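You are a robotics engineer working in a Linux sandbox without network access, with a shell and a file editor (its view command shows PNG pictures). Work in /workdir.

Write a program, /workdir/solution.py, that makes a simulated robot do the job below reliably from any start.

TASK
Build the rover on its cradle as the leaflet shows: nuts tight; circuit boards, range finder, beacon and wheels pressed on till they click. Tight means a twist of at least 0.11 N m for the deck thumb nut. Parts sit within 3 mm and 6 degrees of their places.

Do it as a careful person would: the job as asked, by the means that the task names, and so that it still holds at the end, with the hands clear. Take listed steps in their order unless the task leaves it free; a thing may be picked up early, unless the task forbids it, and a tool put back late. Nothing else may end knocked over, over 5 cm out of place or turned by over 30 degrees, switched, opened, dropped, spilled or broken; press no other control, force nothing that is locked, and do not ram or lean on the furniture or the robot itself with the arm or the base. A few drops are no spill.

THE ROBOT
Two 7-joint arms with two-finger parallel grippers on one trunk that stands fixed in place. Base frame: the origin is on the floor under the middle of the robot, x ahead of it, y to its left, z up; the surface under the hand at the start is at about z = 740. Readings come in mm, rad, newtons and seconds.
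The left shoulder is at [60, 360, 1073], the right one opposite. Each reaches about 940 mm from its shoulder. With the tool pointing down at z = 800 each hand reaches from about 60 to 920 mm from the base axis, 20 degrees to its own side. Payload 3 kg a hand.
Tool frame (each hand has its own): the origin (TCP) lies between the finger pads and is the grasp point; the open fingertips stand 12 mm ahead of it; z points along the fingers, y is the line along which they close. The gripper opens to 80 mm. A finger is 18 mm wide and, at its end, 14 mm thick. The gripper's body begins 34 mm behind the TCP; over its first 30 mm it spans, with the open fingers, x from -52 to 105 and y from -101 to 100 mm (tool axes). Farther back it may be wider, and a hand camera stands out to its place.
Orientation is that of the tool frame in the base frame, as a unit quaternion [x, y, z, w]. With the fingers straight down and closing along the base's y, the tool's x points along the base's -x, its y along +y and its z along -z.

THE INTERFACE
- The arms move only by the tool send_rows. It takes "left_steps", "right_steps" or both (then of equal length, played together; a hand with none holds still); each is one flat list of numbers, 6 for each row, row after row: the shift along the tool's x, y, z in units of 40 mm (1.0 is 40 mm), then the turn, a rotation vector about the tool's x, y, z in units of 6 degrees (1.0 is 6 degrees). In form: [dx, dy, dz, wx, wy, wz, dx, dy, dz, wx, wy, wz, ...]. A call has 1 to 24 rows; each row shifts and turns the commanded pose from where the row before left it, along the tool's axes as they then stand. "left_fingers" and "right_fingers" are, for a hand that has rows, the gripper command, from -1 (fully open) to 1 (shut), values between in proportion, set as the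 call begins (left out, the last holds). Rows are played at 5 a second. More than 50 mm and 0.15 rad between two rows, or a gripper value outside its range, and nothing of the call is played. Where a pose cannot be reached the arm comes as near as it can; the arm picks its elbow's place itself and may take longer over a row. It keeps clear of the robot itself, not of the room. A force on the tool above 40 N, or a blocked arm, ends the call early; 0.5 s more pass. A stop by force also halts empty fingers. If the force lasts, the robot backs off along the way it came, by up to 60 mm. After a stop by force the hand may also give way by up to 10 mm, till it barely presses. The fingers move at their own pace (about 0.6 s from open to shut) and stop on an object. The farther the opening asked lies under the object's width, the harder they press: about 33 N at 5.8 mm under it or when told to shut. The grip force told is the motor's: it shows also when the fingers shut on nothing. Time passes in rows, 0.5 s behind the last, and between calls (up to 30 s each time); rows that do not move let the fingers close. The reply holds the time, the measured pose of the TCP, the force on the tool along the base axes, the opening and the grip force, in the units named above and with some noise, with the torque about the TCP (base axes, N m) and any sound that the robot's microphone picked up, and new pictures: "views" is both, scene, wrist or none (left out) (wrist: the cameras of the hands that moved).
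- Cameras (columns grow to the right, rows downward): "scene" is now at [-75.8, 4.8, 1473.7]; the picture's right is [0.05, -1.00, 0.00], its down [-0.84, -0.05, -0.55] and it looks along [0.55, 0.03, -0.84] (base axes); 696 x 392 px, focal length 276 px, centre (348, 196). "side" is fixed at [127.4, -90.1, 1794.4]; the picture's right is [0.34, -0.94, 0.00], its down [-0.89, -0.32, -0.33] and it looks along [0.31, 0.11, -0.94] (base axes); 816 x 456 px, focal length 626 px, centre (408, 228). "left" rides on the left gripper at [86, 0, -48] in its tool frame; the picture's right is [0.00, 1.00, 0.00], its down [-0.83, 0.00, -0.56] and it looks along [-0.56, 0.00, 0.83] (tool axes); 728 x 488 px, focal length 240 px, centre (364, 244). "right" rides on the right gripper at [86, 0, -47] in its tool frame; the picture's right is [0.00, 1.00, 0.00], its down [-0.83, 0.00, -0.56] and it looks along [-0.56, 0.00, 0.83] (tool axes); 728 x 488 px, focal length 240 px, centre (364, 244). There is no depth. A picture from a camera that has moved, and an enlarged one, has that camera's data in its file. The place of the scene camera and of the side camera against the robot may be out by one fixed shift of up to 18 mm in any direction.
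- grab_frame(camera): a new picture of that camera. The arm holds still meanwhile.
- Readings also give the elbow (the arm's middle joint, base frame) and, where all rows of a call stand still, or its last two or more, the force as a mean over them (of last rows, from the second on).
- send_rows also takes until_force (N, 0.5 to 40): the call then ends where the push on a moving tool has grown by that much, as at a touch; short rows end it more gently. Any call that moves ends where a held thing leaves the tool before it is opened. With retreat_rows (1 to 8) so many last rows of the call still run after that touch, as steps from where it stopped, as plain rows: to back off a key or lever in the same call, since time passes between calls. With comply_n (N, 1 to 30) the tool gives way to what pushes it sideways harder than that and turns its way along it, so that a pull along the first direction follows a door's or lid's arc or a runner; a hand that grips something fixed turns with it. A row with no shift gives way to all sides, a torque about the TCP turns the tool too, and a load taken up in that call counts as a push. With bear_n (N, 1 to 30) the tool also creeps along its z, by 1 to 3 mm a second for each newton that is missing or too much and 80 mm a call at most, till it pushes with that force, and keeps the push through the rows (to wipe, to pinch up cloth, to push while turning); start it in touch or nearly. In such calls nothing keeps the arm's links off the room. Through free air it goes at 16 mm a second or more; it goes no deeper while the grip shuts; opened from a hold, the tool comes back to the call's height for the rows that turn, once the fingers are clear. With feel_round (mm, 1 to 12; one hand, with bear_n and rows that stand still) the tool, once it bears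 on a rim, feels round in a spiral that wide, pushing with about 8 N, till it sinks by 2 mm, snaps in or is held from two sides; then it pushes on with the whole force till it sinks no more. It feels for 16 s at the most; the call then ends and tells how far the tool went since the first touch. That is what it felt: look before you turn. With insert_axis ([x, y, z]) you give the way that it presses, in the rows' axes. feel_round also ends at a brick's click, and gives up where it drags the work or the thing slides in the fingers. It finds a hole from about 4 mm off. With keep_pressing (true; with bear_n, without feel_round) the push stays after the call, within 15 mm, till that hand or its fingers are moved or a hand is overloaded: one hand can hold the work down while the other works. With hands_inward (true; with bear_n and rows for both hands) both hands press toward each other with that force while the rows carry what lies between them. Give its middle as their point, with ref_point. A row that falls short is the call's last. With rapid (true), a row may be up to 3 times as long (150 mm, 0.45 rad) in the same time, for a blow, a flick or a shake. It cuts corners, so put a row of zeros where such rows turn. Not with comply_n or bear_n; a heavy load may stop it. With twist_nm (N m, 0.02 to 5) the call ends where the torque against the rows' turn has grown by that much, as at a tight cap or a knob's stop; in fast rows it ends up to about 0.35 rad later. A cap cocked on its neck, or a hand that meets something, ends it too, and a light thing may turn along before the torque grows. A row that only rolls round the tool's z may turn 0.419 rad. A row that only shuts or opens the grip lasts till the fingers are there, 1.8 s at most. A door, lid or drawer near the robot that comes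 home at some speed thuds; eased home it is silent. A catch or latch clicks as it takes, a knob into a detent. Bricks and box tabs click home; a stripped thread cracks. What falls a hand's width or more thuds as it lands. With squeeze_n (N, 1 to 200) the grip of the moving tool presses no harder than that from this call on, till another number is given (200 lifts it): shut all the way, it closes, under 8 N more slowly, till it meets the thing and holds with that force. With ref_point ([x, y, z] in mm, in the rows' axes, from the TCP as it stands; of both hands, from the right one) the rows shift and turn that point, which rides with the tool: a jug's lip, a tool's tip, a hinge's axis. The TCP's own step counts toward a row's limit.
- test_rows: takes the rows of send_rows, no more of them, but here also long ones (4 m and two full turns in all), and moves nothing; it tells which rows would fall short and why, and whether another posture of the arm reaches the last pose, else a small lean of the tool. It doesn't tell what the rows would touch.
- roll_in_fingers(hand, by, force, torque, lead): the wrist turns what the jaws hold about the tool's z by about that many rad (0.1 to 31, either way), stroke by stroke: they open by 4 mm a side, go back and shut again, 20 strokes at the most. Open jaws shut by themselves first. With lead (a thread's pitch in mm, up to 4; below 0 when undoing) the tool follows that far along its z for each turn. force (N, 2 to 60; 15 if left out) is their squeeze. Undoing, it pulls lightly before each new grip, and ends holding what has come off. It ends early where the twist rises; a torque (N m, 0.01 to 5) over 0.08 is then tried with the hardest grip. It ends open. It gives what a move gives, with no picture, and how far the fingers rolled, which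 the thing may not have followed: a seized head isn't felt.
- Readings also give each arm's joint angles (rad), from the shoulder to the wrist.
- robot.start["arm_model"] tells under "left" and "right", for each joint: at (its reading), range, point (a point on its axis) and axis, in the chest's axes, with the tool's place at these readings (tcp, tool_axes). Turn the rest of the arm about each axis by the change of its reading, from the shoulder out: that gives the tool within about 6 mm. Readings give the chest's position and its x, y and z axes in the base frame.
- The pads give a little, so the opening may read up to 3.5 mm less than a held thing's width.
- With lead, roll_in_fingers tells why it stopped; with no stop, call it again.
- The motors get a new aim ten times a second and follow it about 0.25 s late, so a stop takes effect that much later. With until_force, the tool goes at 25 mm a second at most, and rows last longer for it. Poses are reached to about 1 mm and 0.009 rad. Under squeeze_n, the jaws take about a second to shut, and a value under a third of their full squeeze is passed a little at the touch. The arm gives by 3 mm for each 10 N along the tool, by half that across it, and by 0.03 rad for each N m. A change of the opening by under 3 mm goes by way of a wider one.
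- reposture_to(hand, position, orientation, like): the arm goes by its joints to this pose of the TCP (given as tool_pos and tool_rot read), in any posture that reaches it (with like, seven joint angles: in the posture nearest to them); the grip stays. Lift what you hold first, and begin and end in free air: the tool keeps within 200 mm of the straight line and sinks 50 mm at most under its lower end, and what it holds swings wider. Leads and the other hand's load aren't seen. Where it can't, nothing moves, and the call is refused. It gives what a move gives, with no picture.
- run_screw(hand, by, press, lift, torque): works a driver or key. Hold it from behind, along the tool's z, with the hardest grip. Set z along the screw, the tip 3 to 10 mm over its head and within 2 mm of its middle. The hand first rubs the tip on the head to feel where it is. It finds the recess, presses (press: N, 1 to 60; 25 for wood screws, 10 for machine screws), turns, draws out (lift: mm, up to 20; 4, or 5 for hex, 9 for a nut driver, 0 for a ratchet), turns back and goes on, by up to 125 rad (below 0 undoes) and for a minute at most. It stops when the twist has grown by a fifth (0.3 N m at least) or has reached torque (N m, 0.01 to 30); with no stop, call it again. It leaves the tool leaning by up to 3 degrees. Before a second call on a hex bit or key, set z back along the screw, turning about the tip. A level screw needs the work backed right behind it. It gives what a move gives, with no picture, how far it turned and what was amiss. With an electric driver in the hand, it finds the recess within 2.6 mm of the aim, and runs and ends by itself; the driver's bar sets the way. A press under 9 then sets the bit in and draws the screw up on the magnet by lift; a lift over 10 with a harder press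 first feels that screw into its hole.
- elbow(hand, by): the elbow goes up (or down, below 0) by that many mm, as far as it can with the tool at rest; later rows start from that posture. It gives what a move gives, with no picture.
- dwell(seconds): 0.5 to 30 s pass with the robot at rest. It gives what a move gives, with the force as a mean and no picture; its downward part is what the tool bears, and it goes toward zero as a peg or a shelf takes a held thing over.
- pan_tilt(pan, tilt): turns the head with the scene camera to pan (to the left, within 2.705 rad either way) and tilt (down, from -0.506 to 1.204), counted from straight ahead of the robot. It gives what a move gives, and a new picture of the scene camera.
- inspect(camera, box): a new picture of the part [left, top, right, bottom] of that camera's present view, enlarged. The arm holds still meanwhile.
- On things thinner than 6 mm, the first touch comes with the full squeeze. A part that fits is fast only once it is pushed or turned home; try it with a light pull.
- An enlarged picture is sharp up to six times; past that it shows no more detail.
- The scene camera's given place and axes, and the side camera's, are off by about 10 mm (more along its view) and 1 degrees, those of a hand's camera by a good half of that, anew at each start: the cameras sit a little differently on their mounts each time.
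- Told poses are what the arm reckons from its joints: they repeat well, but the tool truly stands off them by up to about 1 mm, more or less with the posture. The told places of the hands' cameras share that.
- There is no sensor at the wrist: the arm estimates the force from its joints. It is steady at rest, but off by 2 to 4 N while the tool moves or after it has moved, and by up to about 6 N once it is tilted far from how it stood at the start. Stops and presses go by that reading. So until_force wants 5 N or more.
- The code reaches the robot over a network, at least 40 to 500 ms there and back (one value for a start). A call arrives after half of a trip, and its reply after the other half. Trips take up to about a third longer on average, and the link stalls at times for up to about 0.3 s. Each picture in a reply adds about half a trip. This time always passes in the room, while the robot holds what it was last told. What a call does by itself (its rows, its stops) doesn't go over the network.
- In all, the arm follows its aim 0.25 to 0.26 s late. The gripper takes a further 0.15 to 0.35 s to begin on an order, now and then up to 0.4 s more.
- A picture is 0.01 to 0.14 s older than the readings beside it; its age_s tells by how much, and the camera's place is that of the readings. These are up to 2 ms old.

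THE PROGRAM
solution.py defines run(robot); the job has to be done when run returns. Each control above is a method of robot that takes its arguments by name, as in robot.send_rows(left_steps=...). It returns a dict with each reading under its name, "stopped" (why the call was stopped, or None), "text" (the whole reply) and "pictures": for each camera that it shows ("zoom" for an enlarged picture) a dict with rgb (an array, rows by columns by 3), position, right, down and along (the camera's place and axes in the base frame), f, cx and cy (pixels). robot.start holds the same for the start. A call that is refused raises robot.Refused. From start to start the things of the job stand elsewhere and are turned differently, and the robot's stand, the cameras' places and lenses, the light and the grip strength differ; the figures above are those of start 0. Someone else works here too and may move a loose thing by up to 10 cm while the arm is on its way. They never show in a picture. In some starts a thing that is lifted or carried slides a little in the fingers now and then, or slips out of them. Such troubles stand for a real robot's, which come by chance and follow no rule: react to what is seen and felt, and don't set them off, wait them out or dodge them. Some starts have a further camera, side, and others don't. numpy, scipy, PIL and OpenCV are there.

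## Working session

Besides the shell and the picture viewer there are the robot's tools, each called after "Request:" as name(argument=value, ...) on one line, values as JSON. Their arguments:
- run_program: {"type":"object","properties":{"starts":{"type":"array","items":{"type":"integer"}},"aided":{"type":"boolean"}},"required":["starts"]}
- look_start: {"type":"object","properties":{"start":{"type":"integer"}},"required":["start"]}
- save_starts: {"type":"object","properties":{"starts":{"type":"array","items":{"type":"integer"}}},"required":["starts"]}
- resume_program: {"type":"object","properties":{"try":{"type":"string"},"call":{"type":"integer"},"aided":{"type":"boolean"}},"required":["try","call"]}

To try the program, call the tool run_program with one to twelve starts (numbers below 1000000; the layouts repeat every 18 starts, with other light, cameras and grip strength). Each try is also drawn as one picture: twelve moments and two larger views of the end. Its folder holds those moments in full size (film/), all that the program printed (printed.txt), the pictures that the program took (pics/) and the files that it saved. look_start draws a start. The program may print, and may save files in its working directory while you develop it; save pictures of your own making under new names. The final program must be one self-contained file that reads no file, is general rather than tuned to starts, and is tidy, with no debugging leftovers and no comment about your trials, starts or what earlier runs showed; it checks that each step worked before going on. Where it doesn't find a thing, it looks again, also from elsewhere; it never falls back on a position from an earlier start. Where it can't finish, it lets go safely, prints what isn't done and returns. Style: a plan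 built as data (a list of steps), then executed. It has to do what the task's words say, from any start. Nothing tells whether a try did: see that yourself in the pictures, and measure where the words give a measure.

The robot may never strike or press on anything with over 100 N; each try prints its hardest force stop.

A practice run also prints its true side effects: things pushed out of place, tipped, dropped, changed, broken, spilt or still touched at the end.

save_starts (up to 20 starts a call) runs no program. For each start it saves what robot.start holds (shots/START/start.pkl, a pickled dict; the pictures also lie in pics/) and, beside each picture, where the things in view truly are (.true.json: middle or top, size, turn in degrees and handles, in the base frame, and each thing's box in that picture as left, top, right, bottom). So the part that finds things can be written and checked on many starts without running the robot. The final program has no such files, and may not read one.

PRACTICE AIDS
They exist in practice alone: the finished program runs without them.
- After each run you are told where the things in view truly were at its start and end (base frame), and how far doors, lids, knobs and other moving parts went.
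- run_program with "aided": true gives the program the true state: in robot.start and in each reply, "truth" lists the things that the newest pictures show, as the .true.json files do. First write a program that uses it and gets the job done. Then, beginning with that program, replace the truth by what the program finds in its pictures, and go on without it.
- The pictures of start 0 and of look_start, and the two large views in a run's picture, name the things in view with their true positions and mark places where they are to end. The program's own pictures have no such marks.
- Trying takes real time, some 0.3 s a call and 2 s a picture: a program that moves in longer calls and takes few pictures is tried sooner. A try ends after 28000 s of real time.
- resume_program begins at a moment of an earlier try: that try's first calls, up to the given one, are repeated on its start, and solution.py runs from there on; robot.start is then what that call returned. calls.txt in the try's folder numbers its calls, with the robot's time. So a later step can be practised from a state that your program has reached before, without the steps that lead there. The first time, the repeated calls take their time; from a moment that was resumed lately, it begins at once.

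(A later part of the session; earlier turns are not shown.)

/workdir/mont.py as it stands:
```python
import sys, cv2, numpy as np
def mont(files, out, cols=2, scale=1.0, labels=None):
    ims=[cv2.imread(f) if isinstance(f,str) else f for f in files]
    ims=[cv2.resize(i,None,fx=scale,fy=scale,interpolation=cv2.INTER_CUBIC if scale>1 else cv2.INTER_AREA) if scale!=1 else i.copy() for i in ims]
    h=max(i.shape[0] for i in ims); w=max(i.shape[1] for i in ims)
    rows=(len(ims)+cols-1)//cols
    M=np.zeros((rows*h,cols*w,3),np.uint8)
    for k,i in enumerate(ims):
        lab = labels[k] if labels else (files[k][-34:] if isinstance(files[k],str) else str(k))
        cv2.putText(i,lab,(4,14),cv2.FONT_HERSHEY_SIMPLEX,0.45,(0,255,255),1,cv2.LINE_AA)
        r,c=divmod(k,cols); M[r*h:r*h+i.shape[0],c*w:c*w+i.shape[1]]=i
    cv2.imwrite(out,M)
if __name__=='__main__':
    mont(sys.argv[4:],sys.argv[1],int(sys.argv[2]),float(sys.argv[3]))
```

```bash
cd /workdir; cat src/a_geom.py src/b_view.py
```

```text
import itertools

import cv2
import numpy as np
from scipy.spatial.transform import Rotation

cv2.setNumThreads(1)

# ----------------------------------------------------------------------------
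# Frames and solids (mm and degrees; a pose is a 4 x 4 matrix)
# ----------------------------------------------------------------------------

X, Y, Z = np.eye(3)


def frame(place=(0, 0, 0), axes=np.eye(3)):
    pose = np.eye(4)
    pose[:3, :3], pose[:3, 3] = axes, place
    return pose


def shift(x=0.0, y=0.0, z=0.0):
    return frame((x, y, z))


def turn(axis, degrees):
    return frame(axes=Rotation.from_rotvec(np.radians(degrees) * np.asarray(axis, float)).as_matrix())


def inverse(pose):
    return frame(-pose[:3, :3].T @ pose[:3, 3], pose[:3, :3].T)


def moved(pose, points):
    return np.asarray(points) @ pose[:3, :3].T + pose[:3, 3]


def nudged(pose, twist):
    """The pose shifted by twist[:3] and turned about its own origin by twist[3:] (rad)."""
    return frame(pose[:3, 3] + twist[:3], Rotation.from_rotvec(twist[3:]).as_matrix() @ pose[:3, :3])


def twist_between(a, b):
    return np.r_[b[:3, 3] - a[:3, 3], Rotation.from_matrix(b[:3, :3] @ a[:3, :3].T).as_rotvec()]


def gap(a, b):
    """Distance and angle between two poses."""
    twist = twist_between(a, b)
    return np.linalg.norm(twist[:3]), np.degrees(np.linalg.norm(twist[3:]))


def unit(v):
    return v / np.maximum(np.linalg.norm(v, axis=-1, keepdims=True), 1e-9)


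def loft(material, rings, axis):
    """A convex solid through rings given as (outline, height along the axis)."""
    points = np.array([np.c_[outline, np.full(len(outline), height)] for outline, height in rings], float)
    return material, np.roll(points, axis + 1, axis=2)


def block(material, x, y, z, axis=2, radius=0.0, bevel=0.0):
    """A box between the given limits, rounded about one axis and bevelled at that axis's ends."""
    (a0, a1), (b0, b1), (low, high) = np.roll([sorted(x), sorted(y), sorted(z)], -axis - 1, axis=0)

    def outline(inset):
        r = max(radius - inset, 0.05) if radius else 0
        k = inset + r
        corners = [(a1 - k, b1 - k), (a0 + k, b1 - k), (a0 + k, b0 + k), (a1 - k, b0 + k)]
        steps = np.linspace(0, 90, 5 if radius > 2.5 else 2) if radius else [0]
        return [(a + r * np.cos(t), b + r * np.sin(t))
                for i, (a, b) in enumerate(corners) for t in np.radians(90 * i + np.array(steps))]

    levels = [(bevel, low), (0, low + bevel), (0, high - bevel), (bevel, high)] if bevel else [(0, low), (0, high)]
    return loft(material, [(outline(inset), height) for inset, height in levels], axis)


def rod(material, centre, profile, axis=2, sides=24):
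    """A turned solid; the profile lists (height, radius) with rising height."""
    t = np.arange(sides) * 2 * np.pi / sides
    circle = np.c_[np.cos(t), np.sin(t)]
    return loft(material, [(np.add(centre, r * circle), height) for height, r in profile], axis)


class Shape:
    """A union of convex solids, with what is needed to cast rays at it and to find its edges."""

    def __init__(self, solids):
        self.solids = solids
        normals, offsets, materials, ends, faces, self.first = [], [], [], [], [], []
        for material, rings in solids:
            m, n, _ = rings.shape
            ahead = np.roll(rings, -1, axis=1)
            sides = unit(np.cross(ahead[:-1] - rings[:-1], rings[1:] - rings[:-1])).reshape(-1, 3)
            up = unit(np.cross(rings[0], ahead[0]).sum(0))
            normal = np.vstack([sides, -up, up])
            base = len(materials)
            self.first.append(base)
            normals.append(normal)
            offsets.append((rings.reshape(-1, 3) @ normal.T).max(0))
            materials += [MATERIALS.index(material)] * len(normal)
            band = base + np.arange((m - 1) * n).reshape(m - 1, n)
            stack = np.vstack([np.full(n, base + len(sides)), band, np.full(n, base + len(sides) + 1)])
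            ends += [np.stack([rings, ahead], 2).reshape(-1, 2, 3), np.stack([rings[:-1], rings[1:]], 2).reshape(-1, 2, 3)]
            faces += [np.stack([stack[:-1], stack[1:]], 2).reshape(-1, 2),
                      np.stack([np.roll(band, 1, axis=1), band], 2).reshape(-1, 2)]
        self.normals, self.offsets = np.vstack(normals), np.concatenate(offsets)
        self.materials, self.ends, self.faces = np.array(materials), np.vstack(ends), np.vstack(faces)
        self.sharp = (self.normals[self.faces[:, 0]] * self.normals[self.faces[:, 1]]).sum(1) < 0.85
        self.spans = list(zip(self.first, self.first[1:] + [len(materials)]))
        self.hulls = [rings.reshape(-1, 3) for _, rings in solids]
        self.corners = np.vstack(self.hulls)
        self.low, self.high = self.corners.min(0), self.corners.max(0)
        self.middle, self.radius = (self.low + self.high) / 2, np.linalg.norm(self.high - self.low) / 2
        self.balls = [(h.mean(0), np.linalg.norm(h - h.mean(0), axis=1).max()) for h in self.hulls]

    def cast(self, origin, rays):
        """For unit rays from one origin: the distance to the first face hit, and that face (-1: none)."""
        depth, face = np.full(len(rays), np.inf), np.full(len(rays), -1)
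        for (a, b), (centre, radius) in zip(self.spans, self.balls):
            toward = centre - origin
            near = np.flatnonzero((rays @ toward).clip(0) ** 2 >= toward @ toward - radius ** 2)
            if not len(near):
                continue
            slope = rays[near] @ self.normals[a:b].T
            slope[np.abs(slope) < 1e-9] = 1e-9
            t = (self.offsets[a:b] - self.normals[a:b] @ origin) / slope
            enter = np.where(slope < 0, t, -np.inf)
            which = enter.argmax(1)
            enter = enter[np.arange(len(near)), which]
            hit = (enter > 0) & (enter < np.where(slope > 0, t, np.inf).min(1)) & (enter < depth[near])
            depth[near[hit]], face[near[hit]] = enter[hit], a + which[hit]
        return depth, face

    def distance(self, points):
        """Roughly how far each point lies outside the shape (below zero: inside)."""
        return np.maximum.reduceat(points @ self.normals.T - self.offsets, self.first, axis=1).min(1)

    def outline(self, eye, spacing):
        """Points along the silhouettes and creases as seen from the eye, with the edges' directions."""
        front = (self.normals @ eye > self.offsets)[self.faces]
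        ends = self.ends[(front[:, 0] != front[:, 1]) | (front[:, 0] & self.sharp)]
        step = ends[:, 1] - ends[:, 0]
        length = np.linalg.norm(np.cross(step, unit(ends[:, 0] - eye)), axis=1) + 1e-9
        total = np.cumsum(length)
        at = np.arange(spacing / 2, total[-1], max(spacing, total[-1] / 1500))
        i = np.searchsorted(total, at)
        return ends[i, 1] - step[i] * ((total[i] - at) / length[i])[:, None], unit(step[i])


MATERIALS = ["wood", "mat", "black", "white", "yellow", "orange", "red", "green", "blue", "metal"]


# ----------------------------------------------------------------------------
# Pictures and the fitting of shapes to them
# ----------------------------------------------------------------------------

class View:
    """One picture with its camera; hiders are the (shape, pose) pairs known to stand in it."""

    def __init__(self, picture, camera, hiders=()):
        self.rgb, self.camera, self.hiders = picture["rgb"], camera, list(hiders)
        self.f, self.centre = picture["f"], np.array([picture["cx"], picture["cy"]]) - 0.5
        self.size = np.array(self.rgb.shape[1::-1])
        self.tones = cv2.GaussianBlur(np.log(self.rgb.astype(np.float32) + 20), (0, 0), 0.9)
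        self.grain = 1.5 * np.median(np.abs(np.diff(self.tones[::7], axis=1))) + 0.002
        self.odds = None

    def project(self, points):
        local = moved(inverse(self.camera), points)
        return self.centre + self.f * local[..., :2] / np.maximum(local[..., 2:], 1.0)

    def rays(self, pixels):
        flat = (np.asarray(pixels, float) - self.centre) / self.f
        return unit(np.concatenate([flat, np.ones_like(flat[..., :1])], -1)) @ self.camera[:3, :3].T

    def at_height(self, pixels, z):
        rays, eye = self.rays(pixels), self.camera[:3, 3]
        return eye + rays * (z - eye[2]) / np.minimum(rays[..., 2:], -0.02)

    def inside(self, pixels, margin=0):
        return ((pixels >= margin) & (pixels <= self.size - 1 - margin)).all(-1)

    def pixel_size(self, point):
        return max(moved(inverse(self.camera), point)[2], 1.0) / self.f

    def cast(self, shape, pose, pixels):
        return shape.cast(moved(inverse(pose), self.camera[:3, 3]), self.rays(pixels) @ pose[:3, :3])

    def free_depth(self, pixels):
        depth = np.full(len(pixels), np.inf)
        for shape, pose in self.hiders:
            depth = np.minimum(depth, self.cast(shape, pose, pixels)[0])
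        return depth


def sample(image, pixels):
    maps = np.asarray(pixels, np.float32).reshape(len(pixels), -1, 2)
    values = cv2.remap(image, maps, None, cv2.INTER_LINEAR, borderMode=cv2.BORDER_REPLICATE)
    return values.reshape(np.shape(pixels)[:-1] + image.shape[2:])


class Edges:
    """The visible edge points of a shape in a view, each with the picture's edges found beside it."""

    def __init__(self, view, shape, pose, reach):
        self.view = view
        eye, scale = view.camera[:3, 3], view.pixel_size(moved(pose, shape.middle))
        points, along = shape.outline(moved(inverse(pose), eye), 4 * scale)
        world = moved(pose, points)
        pixels = view.project(world)
        across = unit(view.project(world + 0.1 * along @ pose[:3, :3].T) - pixels)[:, ::-1] * [1, -1]
        distance = np.linalg.norm(world - eye, axis=1)
        (depth_a, face_a), (depth_b, face_b) = (view.cast(shape, pose, pixels + s * across) for s in (-0.8, 0.8))
        kinds = np.c_[shape.materials[face_a], shape.materials[face_b]]
        kinds[np.c_[face_a, face_b] < 0] = -1
        creased = (shape.normals[face_a] * shape.normals[face_b]).sum(1) < 0.9
        keep = view.inside(pixels, 3) & (np.abs(np.minimum(depth_a, depth_b) - distance) < 0.7 + 4 * scale)
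        keep &= (kinds[:, 0] != kinds[:, 1]) | creased
        for s in (-1, 1):
            keep[keep] = view.free_depth(pixels[keep] + s * across[keep] * (2 + 0.3 / scale)) > distance[keep] - 1.5
        self.points, self.across, self.kinds = points[keep], across[keep], kinds[keep]
        self.count = keep.sum()
        if self.count:
            self.search(pixels[keep], max(reach / scale, 4.0))

    def search(self, pixels, reach):
        """Keeps the three likeliest edges on the line across each point."""
        view, across = self.view, self.across
        steps = np.arange(-np.ceil(reach) - 2, np.ceil(reach) + 3)
        line = pixels[:, None] + steps[:, None] * across[:, None]
        aside = (across[:, ::-1] * [1, -1])[:, None]
        tones = sum(sample(view.tones, line + k * aside) for k in (-2, 0, 2)) / 3
        slope = np.linalg.norm(tones[:, 2:] - tones[:, :-2], axis=2) / 2
        before, here, after = slope[:, :-2], slope[:, 1:-1], slope[:, 2:]
        peak = (here > before) & (here >= after)
        offsets = steps[2:-2] + np.where(peak, 0.5 * (after - before) / np.maximum(2 * here - before - after, 1e-6), 0)
        strength = (here - 1.5 * view.grain).clip(0)
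        strength = peak * strength / (strength + 0.03) * view.inside(line[:, 2:-2], 2)
        strength *= np.minimum(1, 1.5 * here / cv2.dilate(here, np.ones((1, 9), np.uint8)).clip(1e-6))
        if view.odds is not None:
            strength *= self.colour_support(line[:, 2:-2])
        best = np.argsort(-strength * np.exp(-(offsets / reach) ** 2), axis=1)[:, :3]
        self.strength = np.take_along_axis(strength, best, 1)
        self.found = (pixels * across).sum(1)[:, None] + np.take_along_axis(offsets, best, 1)

    def colour_support(self, line):
        """How well the colours on both sides of each place on the lines suit the expected materials."""
        support = np.ones(line.shape[:2])
        for side, sign in enumerate((-1, 1)):
            own, other = self.kinds[:, side], self.kinds[:, 1 - side]
            pixels = line + sign * 3 * self.across[:, None]
            support *= np.where((own >= 0)[:, None], 0.2 + 0.8 * self.view.likeness(pixels, own),
                                1 - 0.7 * self.view.likeness(pixels, other) * (other != METAL)[:, None])
        return support

    def terms(self, pose, camera, spread):
        """Per point: the miss in mm, its weight, the point, and the direction in which it misses."""
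        view = self.view
        world = moved(pose, self.points)
        local = moved(inverse(camera), world)
        scale = local[:, 2] / view.f
        flat = local[:, :2] / local[:, 2:]
        miss = (self.found - ((view.centre + view.f * flat) * self.across).sum(1)[:, None]) * scale[:, None]
        share = self.strength * np.exp(-0.5 * (miss / np.maximum(spread, 0.9 * scale)[:, None]) ** 2)
        total = share.sum(1)
        direction = np.c_[self.across, -(self.across * flat).sum(1)] @ camera[:3, :3].T
        return (share * miss).sum(1) / (total + 1e-9), total / (total + 0.25), world, direction


def lever(points, directions, origin):
    """How a twist about the origin moves the points along their directions."""
    return np.c_[directions, np.cross(points - origin, directions)]


METAL = MATERIALS.index("metal")
```

```bash
cd /workdir; cat dev/dlib.py dev/pfit.py dev/m_chassis.py
```

```text
import os,sys,pickle,glob,json,time
os.environ['OMP_NUM_THREADS']='1'; os.environ['OPENBLAS_NUM_THREADS']='1'
sys.path.insert(0,'/workdir')
from mont import mont
for f in sorted(glob.glob('/workdir/src/[a-z]_*.py')): exec(compile(open(f).read(),f,'exec'))
np.set_printoptions(precision=2,suppress=True,linewidth=200)
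def told(d): 
    return frame(d['position'],Rotation.from_matrix(np.array([d['right'],d['down'],d['along']]).T).as_matrix())
def loadpic(path):
    d=pickle.load(open(path+'.pkl','rb')); d['rgb']=cv2.imread(path+'.png')[...,::-1].copy(); return d
def draw(view,items,img=None,up=1,gain=1.0):
    img=(view.rgb[...,::-1].astype(np.float32)*gain).clip(0,255).astype(np.uint8) if img is None else img
    if up!=1: img=cv2.resize(img,None,fx=up,fy=up,interpolation=cv2.INTER_CUBIC)
    img=np.ascontiguousarray(img)
    for shape,pose in items:
        e=Edges(view,shape,pose,1)
        if not e.count: continue
        w=e.terms(pose,view.camera,.25)[1]
        for p,k in zip(view.project(moved(pose,e.points)),w):
            q=(p+.5)*up-.5
            img[int(round(q[1])),int(round(q[0]))]=(0,255,0) if k>.4 else (255,0,255)
    return img
exec(open('/workdir/dev/dlib.py').read())
MOUNT0=frame((85.7,0,-47.5),Rotation.from_euler('xyz',(-34.2,0,90),degrees=True).as_matrix())
def edge_param(shape,pts):
    A=shape.ends[:,0]; D=shape.ends[:,1]-A; L=(D*D).sum(1)+1e-12
    t=(((pts[:,None]-A)*D).sum(2)/L).clip(0,1); d=np.linalg.norm(A+t[...,None]*D-pts[:,None],axis=2); i=d.argmin(1)
    return i,t[np.arange(len(pts)),i]
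def on_edges(shape,i,t): return shape.ends[i,0]+t[:,None]*(shape.ends[i,1]-shape.ends[i,0])
def pfit(model,P,free,groups,sched=((3,1.5),(2,.8),(1,.4),(.6,.2),(.5,.15)),fit_mount=False,wobble=(.3,.001),tilt=1,pprior=2.):
    """groups: dict(views=[View with .base], pose=T, corr=4x4)"""
    P=dict(P); P0=dict(P); nf=len(free)
    for g in groups:
        g.setdefault('corr',np.eye(4)); g['pose0']=g['pose'].copy()
        for v in g['views']: v.w=np.zeros(6)
    off=nf
    for g in groups:
        g['o']=off; off+=12
        for v in g['views']: v.o=off; off+=6
    for reach,spread in sched:
        S=Shape(model(P)); Sd=[Shape(model({**P,k:P[k]+.01})) for k in free]
        for g in groups:
            for v in g['views']:
                v.camera=nudged(v.base@g['corr'],v.w); v.e=Edges(v,S,g['pose'],reach)
                if v.e.count:
                    i,t=edge_param(S,v.e.points); b=on_edges(S,i,t); v.dp=np.stack([(on_edges(s,i,t)-b)/.01 for s in Sd],2) if nf else np.zeros((len(b),3,0))
        for it in range(6):
            H=np.zeros((off,off)); B=np.zeros(off)
            for j,k in enumerate(free): H[j,j]+=1/pprior**2; B[j]+=(P0[k]-P[k])/pprior**2
            for g in groups:
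                o=g['o']; H[o:o+6,o:o+6]+=np.diag(1/np.array([50,50,50,tilt,tilt,1])**2); tw=twist_between(g['pose'],g['pose0']); B[o+3:o+5]+=tw[3:5]/tilt**2
                H[o+6:o+12,o+6:o+12]+=np.diag(1/np.array([10]*3+[.03]*3)**2)*(1 if fit_mount else 1e12)
                for v in g['views']:
                    pr=1/np.array([wobble[0]]*3+[wobble[1]]*3)**2; H[v.o:v.o+6,v.o:v.o+6]+=np.diag(pr); B[v.o:v.o+6]-=pr*v.w
                    if not v.e.count: continue
                    v.camera=nudged(v.base@g['corr'],v.w)
                    m,w,pts,d=v.e.terms(g['pose'],v.camera,spread)
                    Jc=-lever(pts,d,v.camera[:3,3]); R=v.camera[:3,:3]
                    J=np.c_[np.einsum('ni,nik->nk',d@g['pose'][:3,:3],v.dp),lever(pts,d,g['pose'][:3,3]),Jc[:,:3]@R,Jc[:,3:]@R,Jc]
                    ix=np.r_[np.arange(nf),o+np.arange(12),v.o+np.arange(6)]; w=w/(.3**2)
                    H[np.ix_(ix,ix)]+=J.T@(J*w[:,None]); B[ix]+=J.T@(w*m)
                    v.sup=(w*.09).mean(); v.rms=np.sqrt((w*m*m).sum()/w.sum())
            x=np.linalg.solve(H,B)
            for j,k in enumerate(free): P[k]+=x[j]
            for g in groups:
                o=g['o']; g['pose']=nudged(g['pose'],x[o:o+6]); g['corr']=g['corr']@nudged(np.eye(4),x[o+6:o+12])
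                for v in g['views']:
                    v.w=v.w+x[v.o:v.o+6]
                    if v.e.count: v.e.points=v.e.points+v.dp@x[:nf]
    C=np.sqrt(np.diag(np.linalg.inv(H)))
    if nf: print(' '.join(f'{k}={P[k]:.2f}'+(f'(±{C[j]:.1f})' if C[j]>.1 else '') for j,k in enumerate(free)))
    for g in groups:
        for v in g['views']: v.camera=nudged(v.base@g['corr'],v.w)
    return P
def load(run,pat,mode='cam',corr=np.eye(4)):
    vs=[]
    for f in sorted(glob.glob(f'/workdir/runs/{run}/my/{pat}.pkl')):
        d=loadpic(f[:-4]); T=told(d); h=d['cam']
        if mode=='tool':
            T[:3,3]=np.array(d['st'][h+'_tool_pos'])+T[:3,:3]@MOUNT0[:3,:3].T@MOUNT0[:3,3]
        v=View(d,T@corr); v.base=T; v.d=d; v.name=os.path.basename(f)[:-4]; vs.append(v)
    return vs
def pstr(T): return f"{T[:3,3]} {Rotation.from_matrix(T[:3,:3]).as_euler('xyz',degrees=True)}"
exec(open('/workdir/dev/pfit.py').read())
def pocket(x,y,h,t,c):
    (x0,x1),(y0,y1)=sorted(x),sorted(y); out=[]
    def ring(i): return np.array([(x0+i,y0+i),(x1-i,y0+i),(x1-i,y1-i),(x0+i,y1-i)])
    for k in range(4):
        n=(k+1)%4
        out.append(loft('black',[([ring(0)[k],ring(0)[n],ring(i)[n],ring(i)[k]],z) for i,z in((t,0),(t,h-c[1]),(t-c[0],h))],2))
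    return out
def model(P):
    s=[block('black',(-P['L'],P['L']),(-P['W'],P['W']),(-P['T'],0),radius=P['r'],bevel=P['b'])]
    s+=pocket((P['bx0'],P['bx1']),(-P['by'],P['by']),P['h'],P['t'],(P['c0'],P['c1']))
    for k in(-1,1):
        s+=pocket((P['mx0'],P['mx1']),(k*P['my0'],k*P['my1']),P['mh'],P['t'],(P['c0'],P['c1']))
        for j in(-1,1): s.append(rod('metal',(j*P['px'],k*P['py']),[(0,P['pr']),(P['ph']-P['pc'],P['pr']),(P['ph'],P['pt'])],sides=12))
    return s
P=dict(L=88,W=53,T=3,r=6,b=.4,bx0=-59.5,bx1=-14.5,by=38.5,h=6,mh=6,t=2.6,c0=1,c1=1.2,mx0=-5.3,mx1=67,my0=27,my1=52.7,px=76,py=41,pr=2.5,ph=32,pc=2,pt=1.4)
if __name__=='__main__':
  for mode in ('tool','cam'):
    G=[dict(views=load(f'006_start{r}','chassis*',mode),pose=shift(480,0,770)) for r in (0,18,36,54,72)]
    P1=pfit(model,P,[],G,sched=((14,7),(10,5),(6,3),(4,2),(3,1.2)),fit_mount=True,wobble=(.1,.0003),tilt=.001)
    P1=pfit(model,P,[k for k in P if k not in 'L'],G,fit_mount=True,wobble=(.3,.001),tilt=.001,sched=((3,1.2),(2,.8),(1.5,.5),(1,.3),(.8,.2)))
    for g in G:
        print(mode,pstr(g['pose']),pstr(g['corr']),np.array([v.sup for v in g['views']]),'wob',np.sqrt(np.mean([v.w**2 for v in g['views']],0))*[1,1,1,1000,1000,1000])
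  S=Shape(model(P1)); mont([draw(v,[(S,G[0]['pose'])],gain=1.6) for v in G[0]['views']],'/workdir/v/a.png',2)
  pickle.dump({r:g['corr'] for r,g in zip((0,18,36,54,72),G)},open('/workdir/dev/corr.pkl','wb'))
```

```bash
cd /workdir; cat dev/xlib.py dev/kin0.py dev/e2.py
```

```text
import numpy as np, time, json, pickle
from scipy.spatial.transform import Rotation as Rot
R0=np.diag([-1.,1,-1])
def rz(d): return Rot.from_euler('z',d,degrees=True).as_matrix()
def ry(d): return Rot.from_euler('y',d,degrees=True).as_matrix()
def rx(d): return Rot.from_euler('x',d,degrees=True).as_matrix()
def down(yaw=0,tilt=0,roll=0): return rz(yaw)@ry(tilt)@rx(roll)@R0
class X:
    def __init__(s,robot):
        s.r=robot; s.st=dict(robot.start); s.n=0; s.log=[]
    def call(s,name,**kw):
        r=getattr(s.r,name)(**kw); s.n+=1
        if 'left_tool_pos' in r: s.st.update(r)
        s.last=r
        s.log.append(dict(n=s.n,name=name,kw=kw,st={k:v for k,v in s.st.items() if k not in('pictures','arm_model','text')},text=r.get('text')))
        return r
    def save(s): pickle.dump(s.log,open('log.pkl','wb'))
    def pose(s,h): return np.array(s.st[h+'_tool_pos'],float),Rot.from_quat(s.st[h+'_tool_rot']).as_matrix()
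    def rows(s,p0,Ra,p1,Rb,step=45,ang=0.14,n=None):
        rv=Rot.from_matrix(Ra.T@Rb).as_rotvec()
        if n is None: n=max(1,int(np.ceil(max(np.linalg.norm(p1-p0)/step,np.linalg.norm(rv)/ang))))
        out=[]; R=Ra
        for i in range(n):
            out.append(list(R.T@(p1-p0)/n/40)+list(rv/n/np.radians(6)))
            R=R@Rot.from_rotvec(rv/n).as_matrix()
        return out
    def move(s,h,p=None,R=None,step=45,ang=0.14,still=0,**kw):
        p0,Ra=s.pose(h)
        p=p0 if p is None else np.array(p,float); R=Ra if R is None else R
        rows=s.rows(p0,Ra,p,R,step,ang)+[[0]*6]*still
        for i in range(0,len(rows),24):
            r=s.call('send_rows',**{h+'_steps':[float(x) for q in rows[i:i+24] for x in q]},**kw)
            if r['stopped']: print('STOP',r['stopped']); break
        p1,R1=s.pose(h)
        s.err=(p1-p,np.degrees(Rot.from_matrix(R1@R.T).as_rotvec()))
        return r
    def zoom(s,cam,box): return s.call('inspect',camera=cam,box=[int(round(b)) for b in box])['pictures']['zoom']
    def grab(s,cam): return s.call('grab_frame',camera=cam)['pictures'][cam]
    def camfor(s,target,dist,yaw=0,tilt=0,roll=0):
        R=down(yaw,tilt,roll); al=R@np.array([-.5617,0,.8274])
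        return np.array(target)-al*dist-R@np.array([86,0,-48.]),R
    def zoomat(s,cam,P,size,pic=None):
        p,R=s.pose(cam); c=p+R@np.array([86,0,-48.]); d=R.T@(np.array(P)-c)
        f=s.r.start['pictures'][cam]['f']
        z=d@[-.5617,0,.8274]; u=364+f*d[1]/z; v=244+f*(d@[-.8274,0,-.5617])/z
        hh=max(size/2*f/z,40); ww=hh*728/488
        return s.zoom(cam,[max(0,u-ww),max(0,v-hh),min(728,u+ww),min(488,v+hh)])
def project(c,P):
    d=np.asarray(P,float)-c['position']; z=d@np.array(c['along'])
    return np.stack([c['cx']+c['f']*(d@np.array(c['right']))/z,c['cy']+c['f']*(d@np.array(c['down']))/z],-1)
def keep(x,name,cam,pic):
    import cv2, os
    os.makedirs('my',exist_ok=True)
    cv2.imwrite(f'my/{name}.png',pic['rgb'][...,::-1])
    d={k:v for k,v in pic.items() if k!='rgb'}; d['cam']=cam; d['st']={k:v for k,v in x.st.items() if k not in('pictures','arm_model','text')}
    pickle.dump(d,open(f'my/{name}.pkl','wb'))
def orbit(x,h,name,C,size,views,safe=900):
    for i,(yaw,tilt,d) in enumerate(views):
        p,R=x.camfor(C,d,yaw,tilt)
        if i==0:
            q,_=x.pose(h); x.move(h,[q[0],q[1],max(q[2],safe)]); x.move(h,[p[0],p[1],max(p[2],safe)],R)
        x.move(h,p,R)
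        if np.abs(x.err[0]).max()>3: print(name,i,x.err,x.st[h+'_joint angles'])
        keep(x,f'{name}_{h}{i}',h,x.zoomat(h,C,size))
def skew(a):
    return np.array([[0,-a[2],a[1]],[a[2],0,-a[0]],[-a[1],a[0],0.]])
class Kin:
    def __init__(s,start,h):
        m=start['arm_model'][h]; s.side=1 if h=='left' else -1
        C=np.array(start['chest axes']).T; o=np.array(start['chest position'])
        s.at=np.array(m['at']); s.lo,s.hi=np.array(m['range']).T
        s.pt=np.array(m['point'])@C.T+o; ax=np.array(m['axis'])@C.T; s.ax=ax/np.linalg.norm(ax,axis=1)[:,None]
        s.tcp=C@m['tcp']+o; s.R=Rot.from_matrix(C@np.array(m['tool_axes']).T).as_matrix()
        s.K=[skew(a) for a in s.ax]
    def fk(s,q):
        q=np.atleast_2d(q); n=len(q); R=np.tile(np.eye(3),(n,1,1)); t=np.zeros((n,3)); P=[];A=[]
        for j in range(7):
            P.append(R@s.pt[j]+t); A.append(R@s.ax[j])
            d=(q[:,j]-s.at[j])[:,None,None]
            R=R@(np.eye(3)+np.sin(d)*s.K[j]+(1-np.cos(d))*(s.K[j]@s.K[j])); t=P[-1]-R@s.pt[j]
        return R@s.tcp+t,R@s.R,np.stack(P,1),np.stack(A,1)
    def seed(s,p,R):
        d=p-s.pt[0]; az=np.arctan2(d[:,1],d[:,0]); q=np.tile([0,.3,0,2.0,0,.9,0],(len(p),1)).astype(float)
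        q[:,0]=-s.side*az
        _,Rq,_,A=s.fk(q)
        y0=Rq[:,:,1]; y1=R[:,:,1]; a=A[:,6]
        t=np.arctan2(np.einsum('ni,ni->n',np.cross(y0,y1),a),np.einsum('ni,ni->n',y0,y1))
        mid=(s.lo[6]+s.hi[6])/2; q[:,6]=(t-mid+np.pi)%(2*np.pi)-np.pi+mid
        return q
    def ik(s,p,R,q=None,it=25):
        p=np.atleast_2d(p).astype(float); R=np.asarray(R).reshape(-1,3,3)
        q=s.seed(p,R) if q is None else np.array(np.broadcast_to(q,(len(p),7)))
        for i in range(it):
            pq,Rq,P,A=s.fk(q)
            e=np.concatenate([(p-pq)/300,Rot.from_matrix(R@Rq.transpose(0,2,1)).as_rotvec()],1)
            J=np.concatenate([np.cross(A,pq[:,None]-P)/300,A],2).transpose(0,2,1)
            J=np.concatenate([J,np.tile([[[0,0,.1,0,0,0,0]]],(len(q),1,1))],1); e7=np.concatenate([e,-.1*q[:,2:3]*(i<it-6)],1)
            Jt=J.transpose(0,2,1)
            dq=np.linalg.solve(Jt@J+1e-3*np.eye(7),Jt@e7[...,None])[...,0]
            dq*=np.minimum(1,.5/np.abs(dq).max(1,keepdims=True).clip(1e-9))
            q=np.clip(q+dq,s.lo+[.05,.05,.05,.45,.05,.05,.05],s.hi-.05)
        return q,np.linalg.norm(e,axis=1)*300
def repo(x,h,p,R):
    if not hasattr(x,'kin'): x.kin={a:Kin(x.r.start,a) for a in('left','right')}
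    q,e=x.kin[h].ik(p,R)
    if e[0]>3: print('no ik',p,e); return None
    try: r=x.call('reposture_to',hand=h,position=[float(a) for a in p],orientation=[float(a) for a in Rot.from_matrix(R).as_quat()],like=[float(a) for a in q[0]])
    except x.r.Refused as ex: print('refused',p,ex); return None
    p1,R1=x.pose(h); x.err=(p1-p,np.degrees(Rot.from_matrix(R1@R.T).as_rotvec())); x.q=q[0]
    return r
def orbit(x,h,name,C,size,views,safe=900):
    first=True
    for i,v in enumerate(views):
        yaw,tilt,d=v[:3]
        p,R=x.camfor(C,d,yaw,tilt)
        if first:
            q,Rq=x.pose(h)
            if q[2]<safe-5: x.move(h,[q[0],q[1],safe])
            if p[2]<safe-5 and repo(x,h,np.array([p[0],p[1],safe]),R) is None: continue
            first=False
        if repo(x,h,p,R) is None: continue
        keep(x,f'{name}_{h}{i}',h,x.zoomat(h,C,size))
def fingers(x,h):
    for g in (-1,0,0.6,1):
        x.call('send_rows',**{h+'_steps':[0]*12,h+'_fingers':g})
        keep(x,f'fing_{h}{g}',h,x.zoom(h,[180,244,548,488]))
    x.call('send_rows',**{h+'_steps':[0]*12,h+'_fingers':-1})
import os
START=int(os.getcwd().split('start')[-1]) if 'start' in os.getcwd() else -1
def run(robot):
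    x=X(robot); np.set_printoptions(precision=2,suppress=True)
    t=time.time()
    CV=[(60,0,260),(0,0,260),(0,30,260),(-90,30,240),(-90,0,240),(-140,0,280)]
    mir=lambda V:[(-a,b,c) for a,b,c in V]
    V=[(60,0,180),(0,-15,200),(0,0,180),(0,30,180),(-90,0,180),(-90,-20,200),(-150,0,180)]
    if START in (0,54):
        repo(x,'right',np.array([480,-400,1050.]),down(0))
        fingers(x,'left')
        orbit(x,'left','chassis',[490,0,775],210,CV)
    if START==0:
        orbit(x,'left','post',[415,40,790],50,[(-90,-20,190),(0,30,170),(0,0,170),(0,-20,190)])
        orbit(x,'left','motor',[431,156,759],80,V)
        orbit(x,'left','beacon',[395,97,765],50,[(-150,0,180),(-90,-20,200),(0,30,180),(0,0,180)])
        orbit(x,'left','wheel',[540,135,780],90,[(70,-20,240),(70,0,220),(0,30,220),(0,0,220),(-90,0,220),(-90,-20,240)],950)
    if START==54:
        orbit(x,'left','deck',[490,262,764],200,[(-150,0,240),(-90,0,220),(-90,-20,230),(0,30,240),(0,0,240),(70,0,220)])
        orbit(x,'left','spacer',[320,325,755],70,[(80,0,180),(80,-20,200),(0,30,180),(-90,0,180),(-90,-20,200),(-150,0,180)])
        orbit(x,'left','finder',[272,366,761],65,[(-135,0,180),(-135,-20,200),(-90,0,180),(-45,10,180),(0,30,180),(45,10,180),(100,0,180)])
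    if START in(18,72):
        repo(x,'left',np.array([480,400,1050.]),down(0))
        fingers(x,'right')
        orbit(x,'right','chassis',[490,0,775],210,mir(CV))
    if START==18:
        orbit(x,'right','nut',[351,-89,754],40,[(90,-20,200),(0,30,170),(0,0,170)])
        orbit(x,'right','shield',[287,-134,753],90,mir(V))
        orbit(x,'right','nutedge',[576,-353,750],40,[(90,0,200),(0,30,170),(0,0,170)])
    if START==72:
        orbit(x,'right','battery',[477,-234,757],90,mir(V)[::-1])
        orbit(x,'right','controller',[433,-436,749],100,mir(V))
    if START==36:
        repo(x,'right',np.array([480,-400,1050.]),down(0))
        orbit(x,'left','chassis',[490,0,775],210,CV)
        # left camera looks level at the right hand
        R=down(-90,-50); p=np.array([480,60,1060.])
        repo(x,'left',p,R)
        for i,yaw in enumerate((-90,-45,0,45,90,180)):
            repo(x,'right',np.array([480,-200,1010.]),down(yaw))
            keep(x,f'hand{i}','left',x.zoomat('left',[480,-200,1090],300))
            keep(x,f'handtip{i}','left',x.zoomat('left',[480,-200,1030],110))
        repo(x,'right',np.array([480,-400,1050.]),down(0))
        for i,(p,R) in enumerate((([500,200,1100],down(-45,-20)),([450,0,1100],down(-45,-30)),([450,0,1100],down(0,-20)),([450,200,1100],down(45,-20)))):
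            repo(x,'left',np.array(p,float),R); keep(x,f'room{i}','left',x.grab('left'))
    print(time.time()-t)
    x.save()
```

View /workdir/v/a.png

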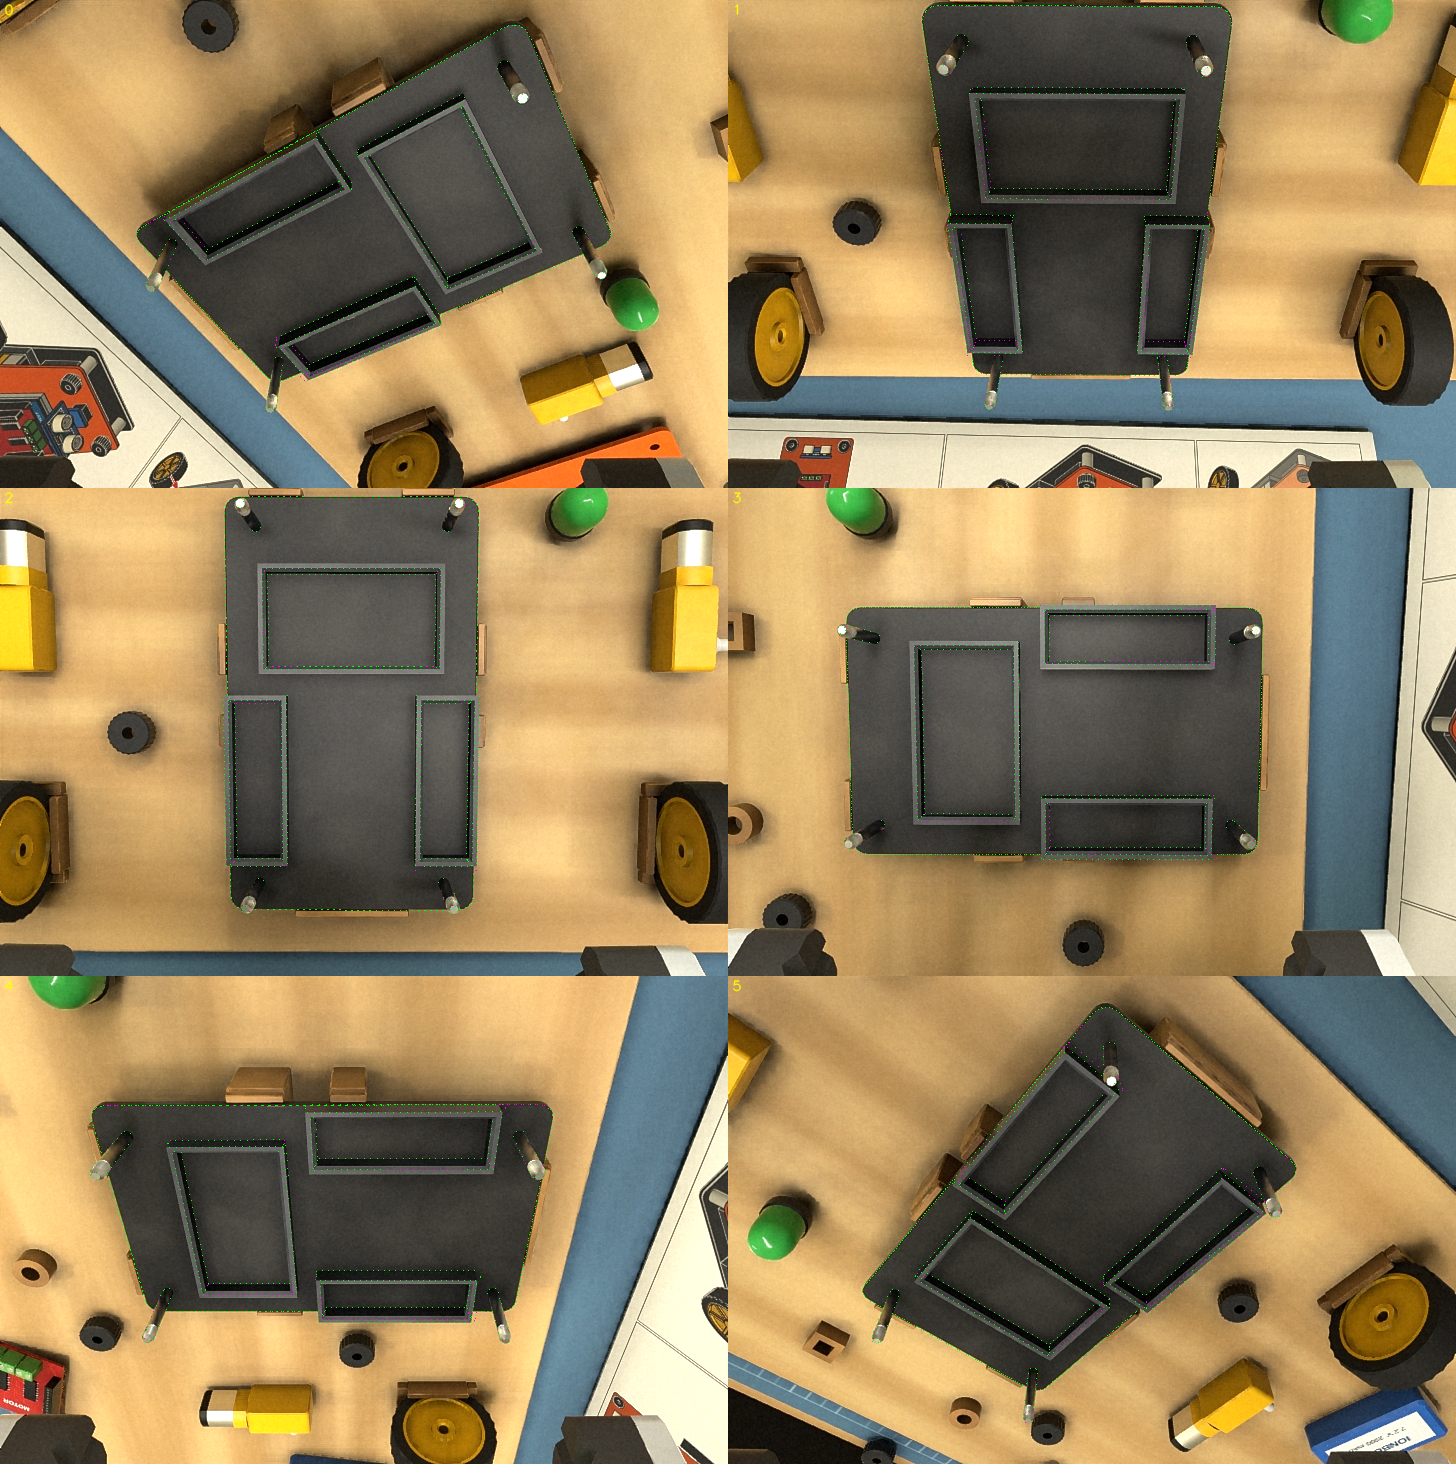

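View /workdir/start0/pics/000_side.png

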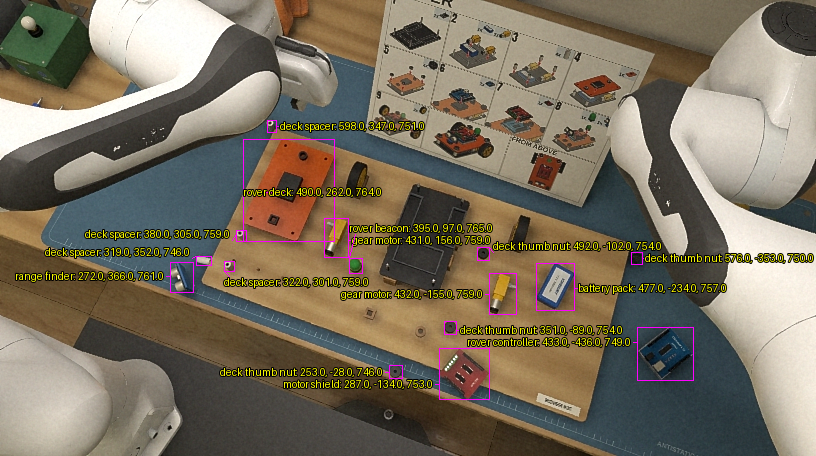

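```bash
cd /workdir; ls runs/006_start*/my/*.png | xargs -n1 basename | tr '\n' ' '; python3 mont.py v/a.png 3 0.7 runs/006_start0/my/motor_*.png runs/006_start0/my/post_left[01].png; cat mont.py
```

```text
beacon_left0.png beacon_left1.png beacon_left2.png beacon_left3.png chassis_left0.png chassis_left1.png chassis_left2.png chassis_left3.png chassis_left4.png chassis_left5.png fing_left-1.png fing_left0.6.png fing_left0.png fing_left1.png motor_left0.png motor_left1.png motor_left2.png motor_left3.png motor_left4.png motor_left5.png motor_left6.png post_left0.png post_left1.png post_left2.png post_left3.png wheel_left1.png wheel_left2.png wheel_left3.png wheel_left4.png wheel_left5.png chassis_right0.png chassis_right1.png chassis_right2.png chassis_right3.png chassis_right4.png chassis_right5.png fing_right-1.png fing_right0.6.png fing_right0.png fing_right1.png nut_right0.png nut_right1.png nut_right2.png nutedge_right0.png nutedge_right1.png nutedge_right2.png shield_right0.png shield_right3.png shield_right6.png chassis_left0.png chassis_left1.png chassis_left2.png chassis_left3.png chassis_left4.png chassis_left5.png hand0.png hand1.png hand2.png hand3.png hand4.png hand5.png handtip0.png handtip1.png handtip2.png handtip3.png handtip4.png handtip5.png room0.png room1.png room2.png room3.png chassis_left0.png chassis_left1.png chassis_left2.png chassis_left3.png chassis_left4.png chassis_left5.png deck_left0.png deck_left1.png deck_left2.png deck_left3.png deck_left4.png deck_left5.png finder_left1.png finder_left4.png fing_left-1.png fing_left0.6.png fing_left0.png fing_left1.png spacer_left2.png battery_right0.png battery_right1.png battery_right2.png battery_right3.png battery_right4.png battery_right5.png battery_right6.png chassis_right0.png chassis_right1.png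 chassis_right2.png chassis_right3.png chassis_right4.png chassis_right5.png controller_right0.png controller_right1.png controller_right2.png controller_right3.png controller_right4.png controller_right5.png controller_right6.png fing_right-1.png fing_right0.6.png fing_right0.png fing_right1.png import sys, cv2, numpy as np
def mont(files, out, cols=2, scale=1.0, labels=None):
    ims=[cv2.imread(f) if isinstance(f,str) else f for f in files]
    ims=[cv2.resize(i,None,fx=scale,fy=scale,interpolation=cv2.INTER_CUBIC if scale>1 else cv2.INTER_AREA) if scale!=1 else i.copy() for i in ims]
    h=max(i.shape[0] for i in ims); w=max(i.shape[1] for i in ims)
    rows=(len(ims)+cols-1)//cols
    M=np.zeros((rows*h,cols*w,3),np.uint8)
    for k,i in enumerate(ims):
        lab = labels[k] if labels else (files[k][-34:] if isinstance(files[k],str) else str(k))
        cv2.putText(i,lab,(4,14),cv2.FONT_HERSHEY_SIMPLEX,0.45,(0,255,255),1,cv2.LINE_AA)
        r,c=divmod(k,cols); M[r*h:r*h+i.shape[0],c*w:c*w+i.shape[1]]=i
    cv2.imwrite(out,M)
if __name__=='__main__':
    mont(sys.argv[4:],sys.argv[1],int(sys.argv[2]),float(sys.argv[3]))
```

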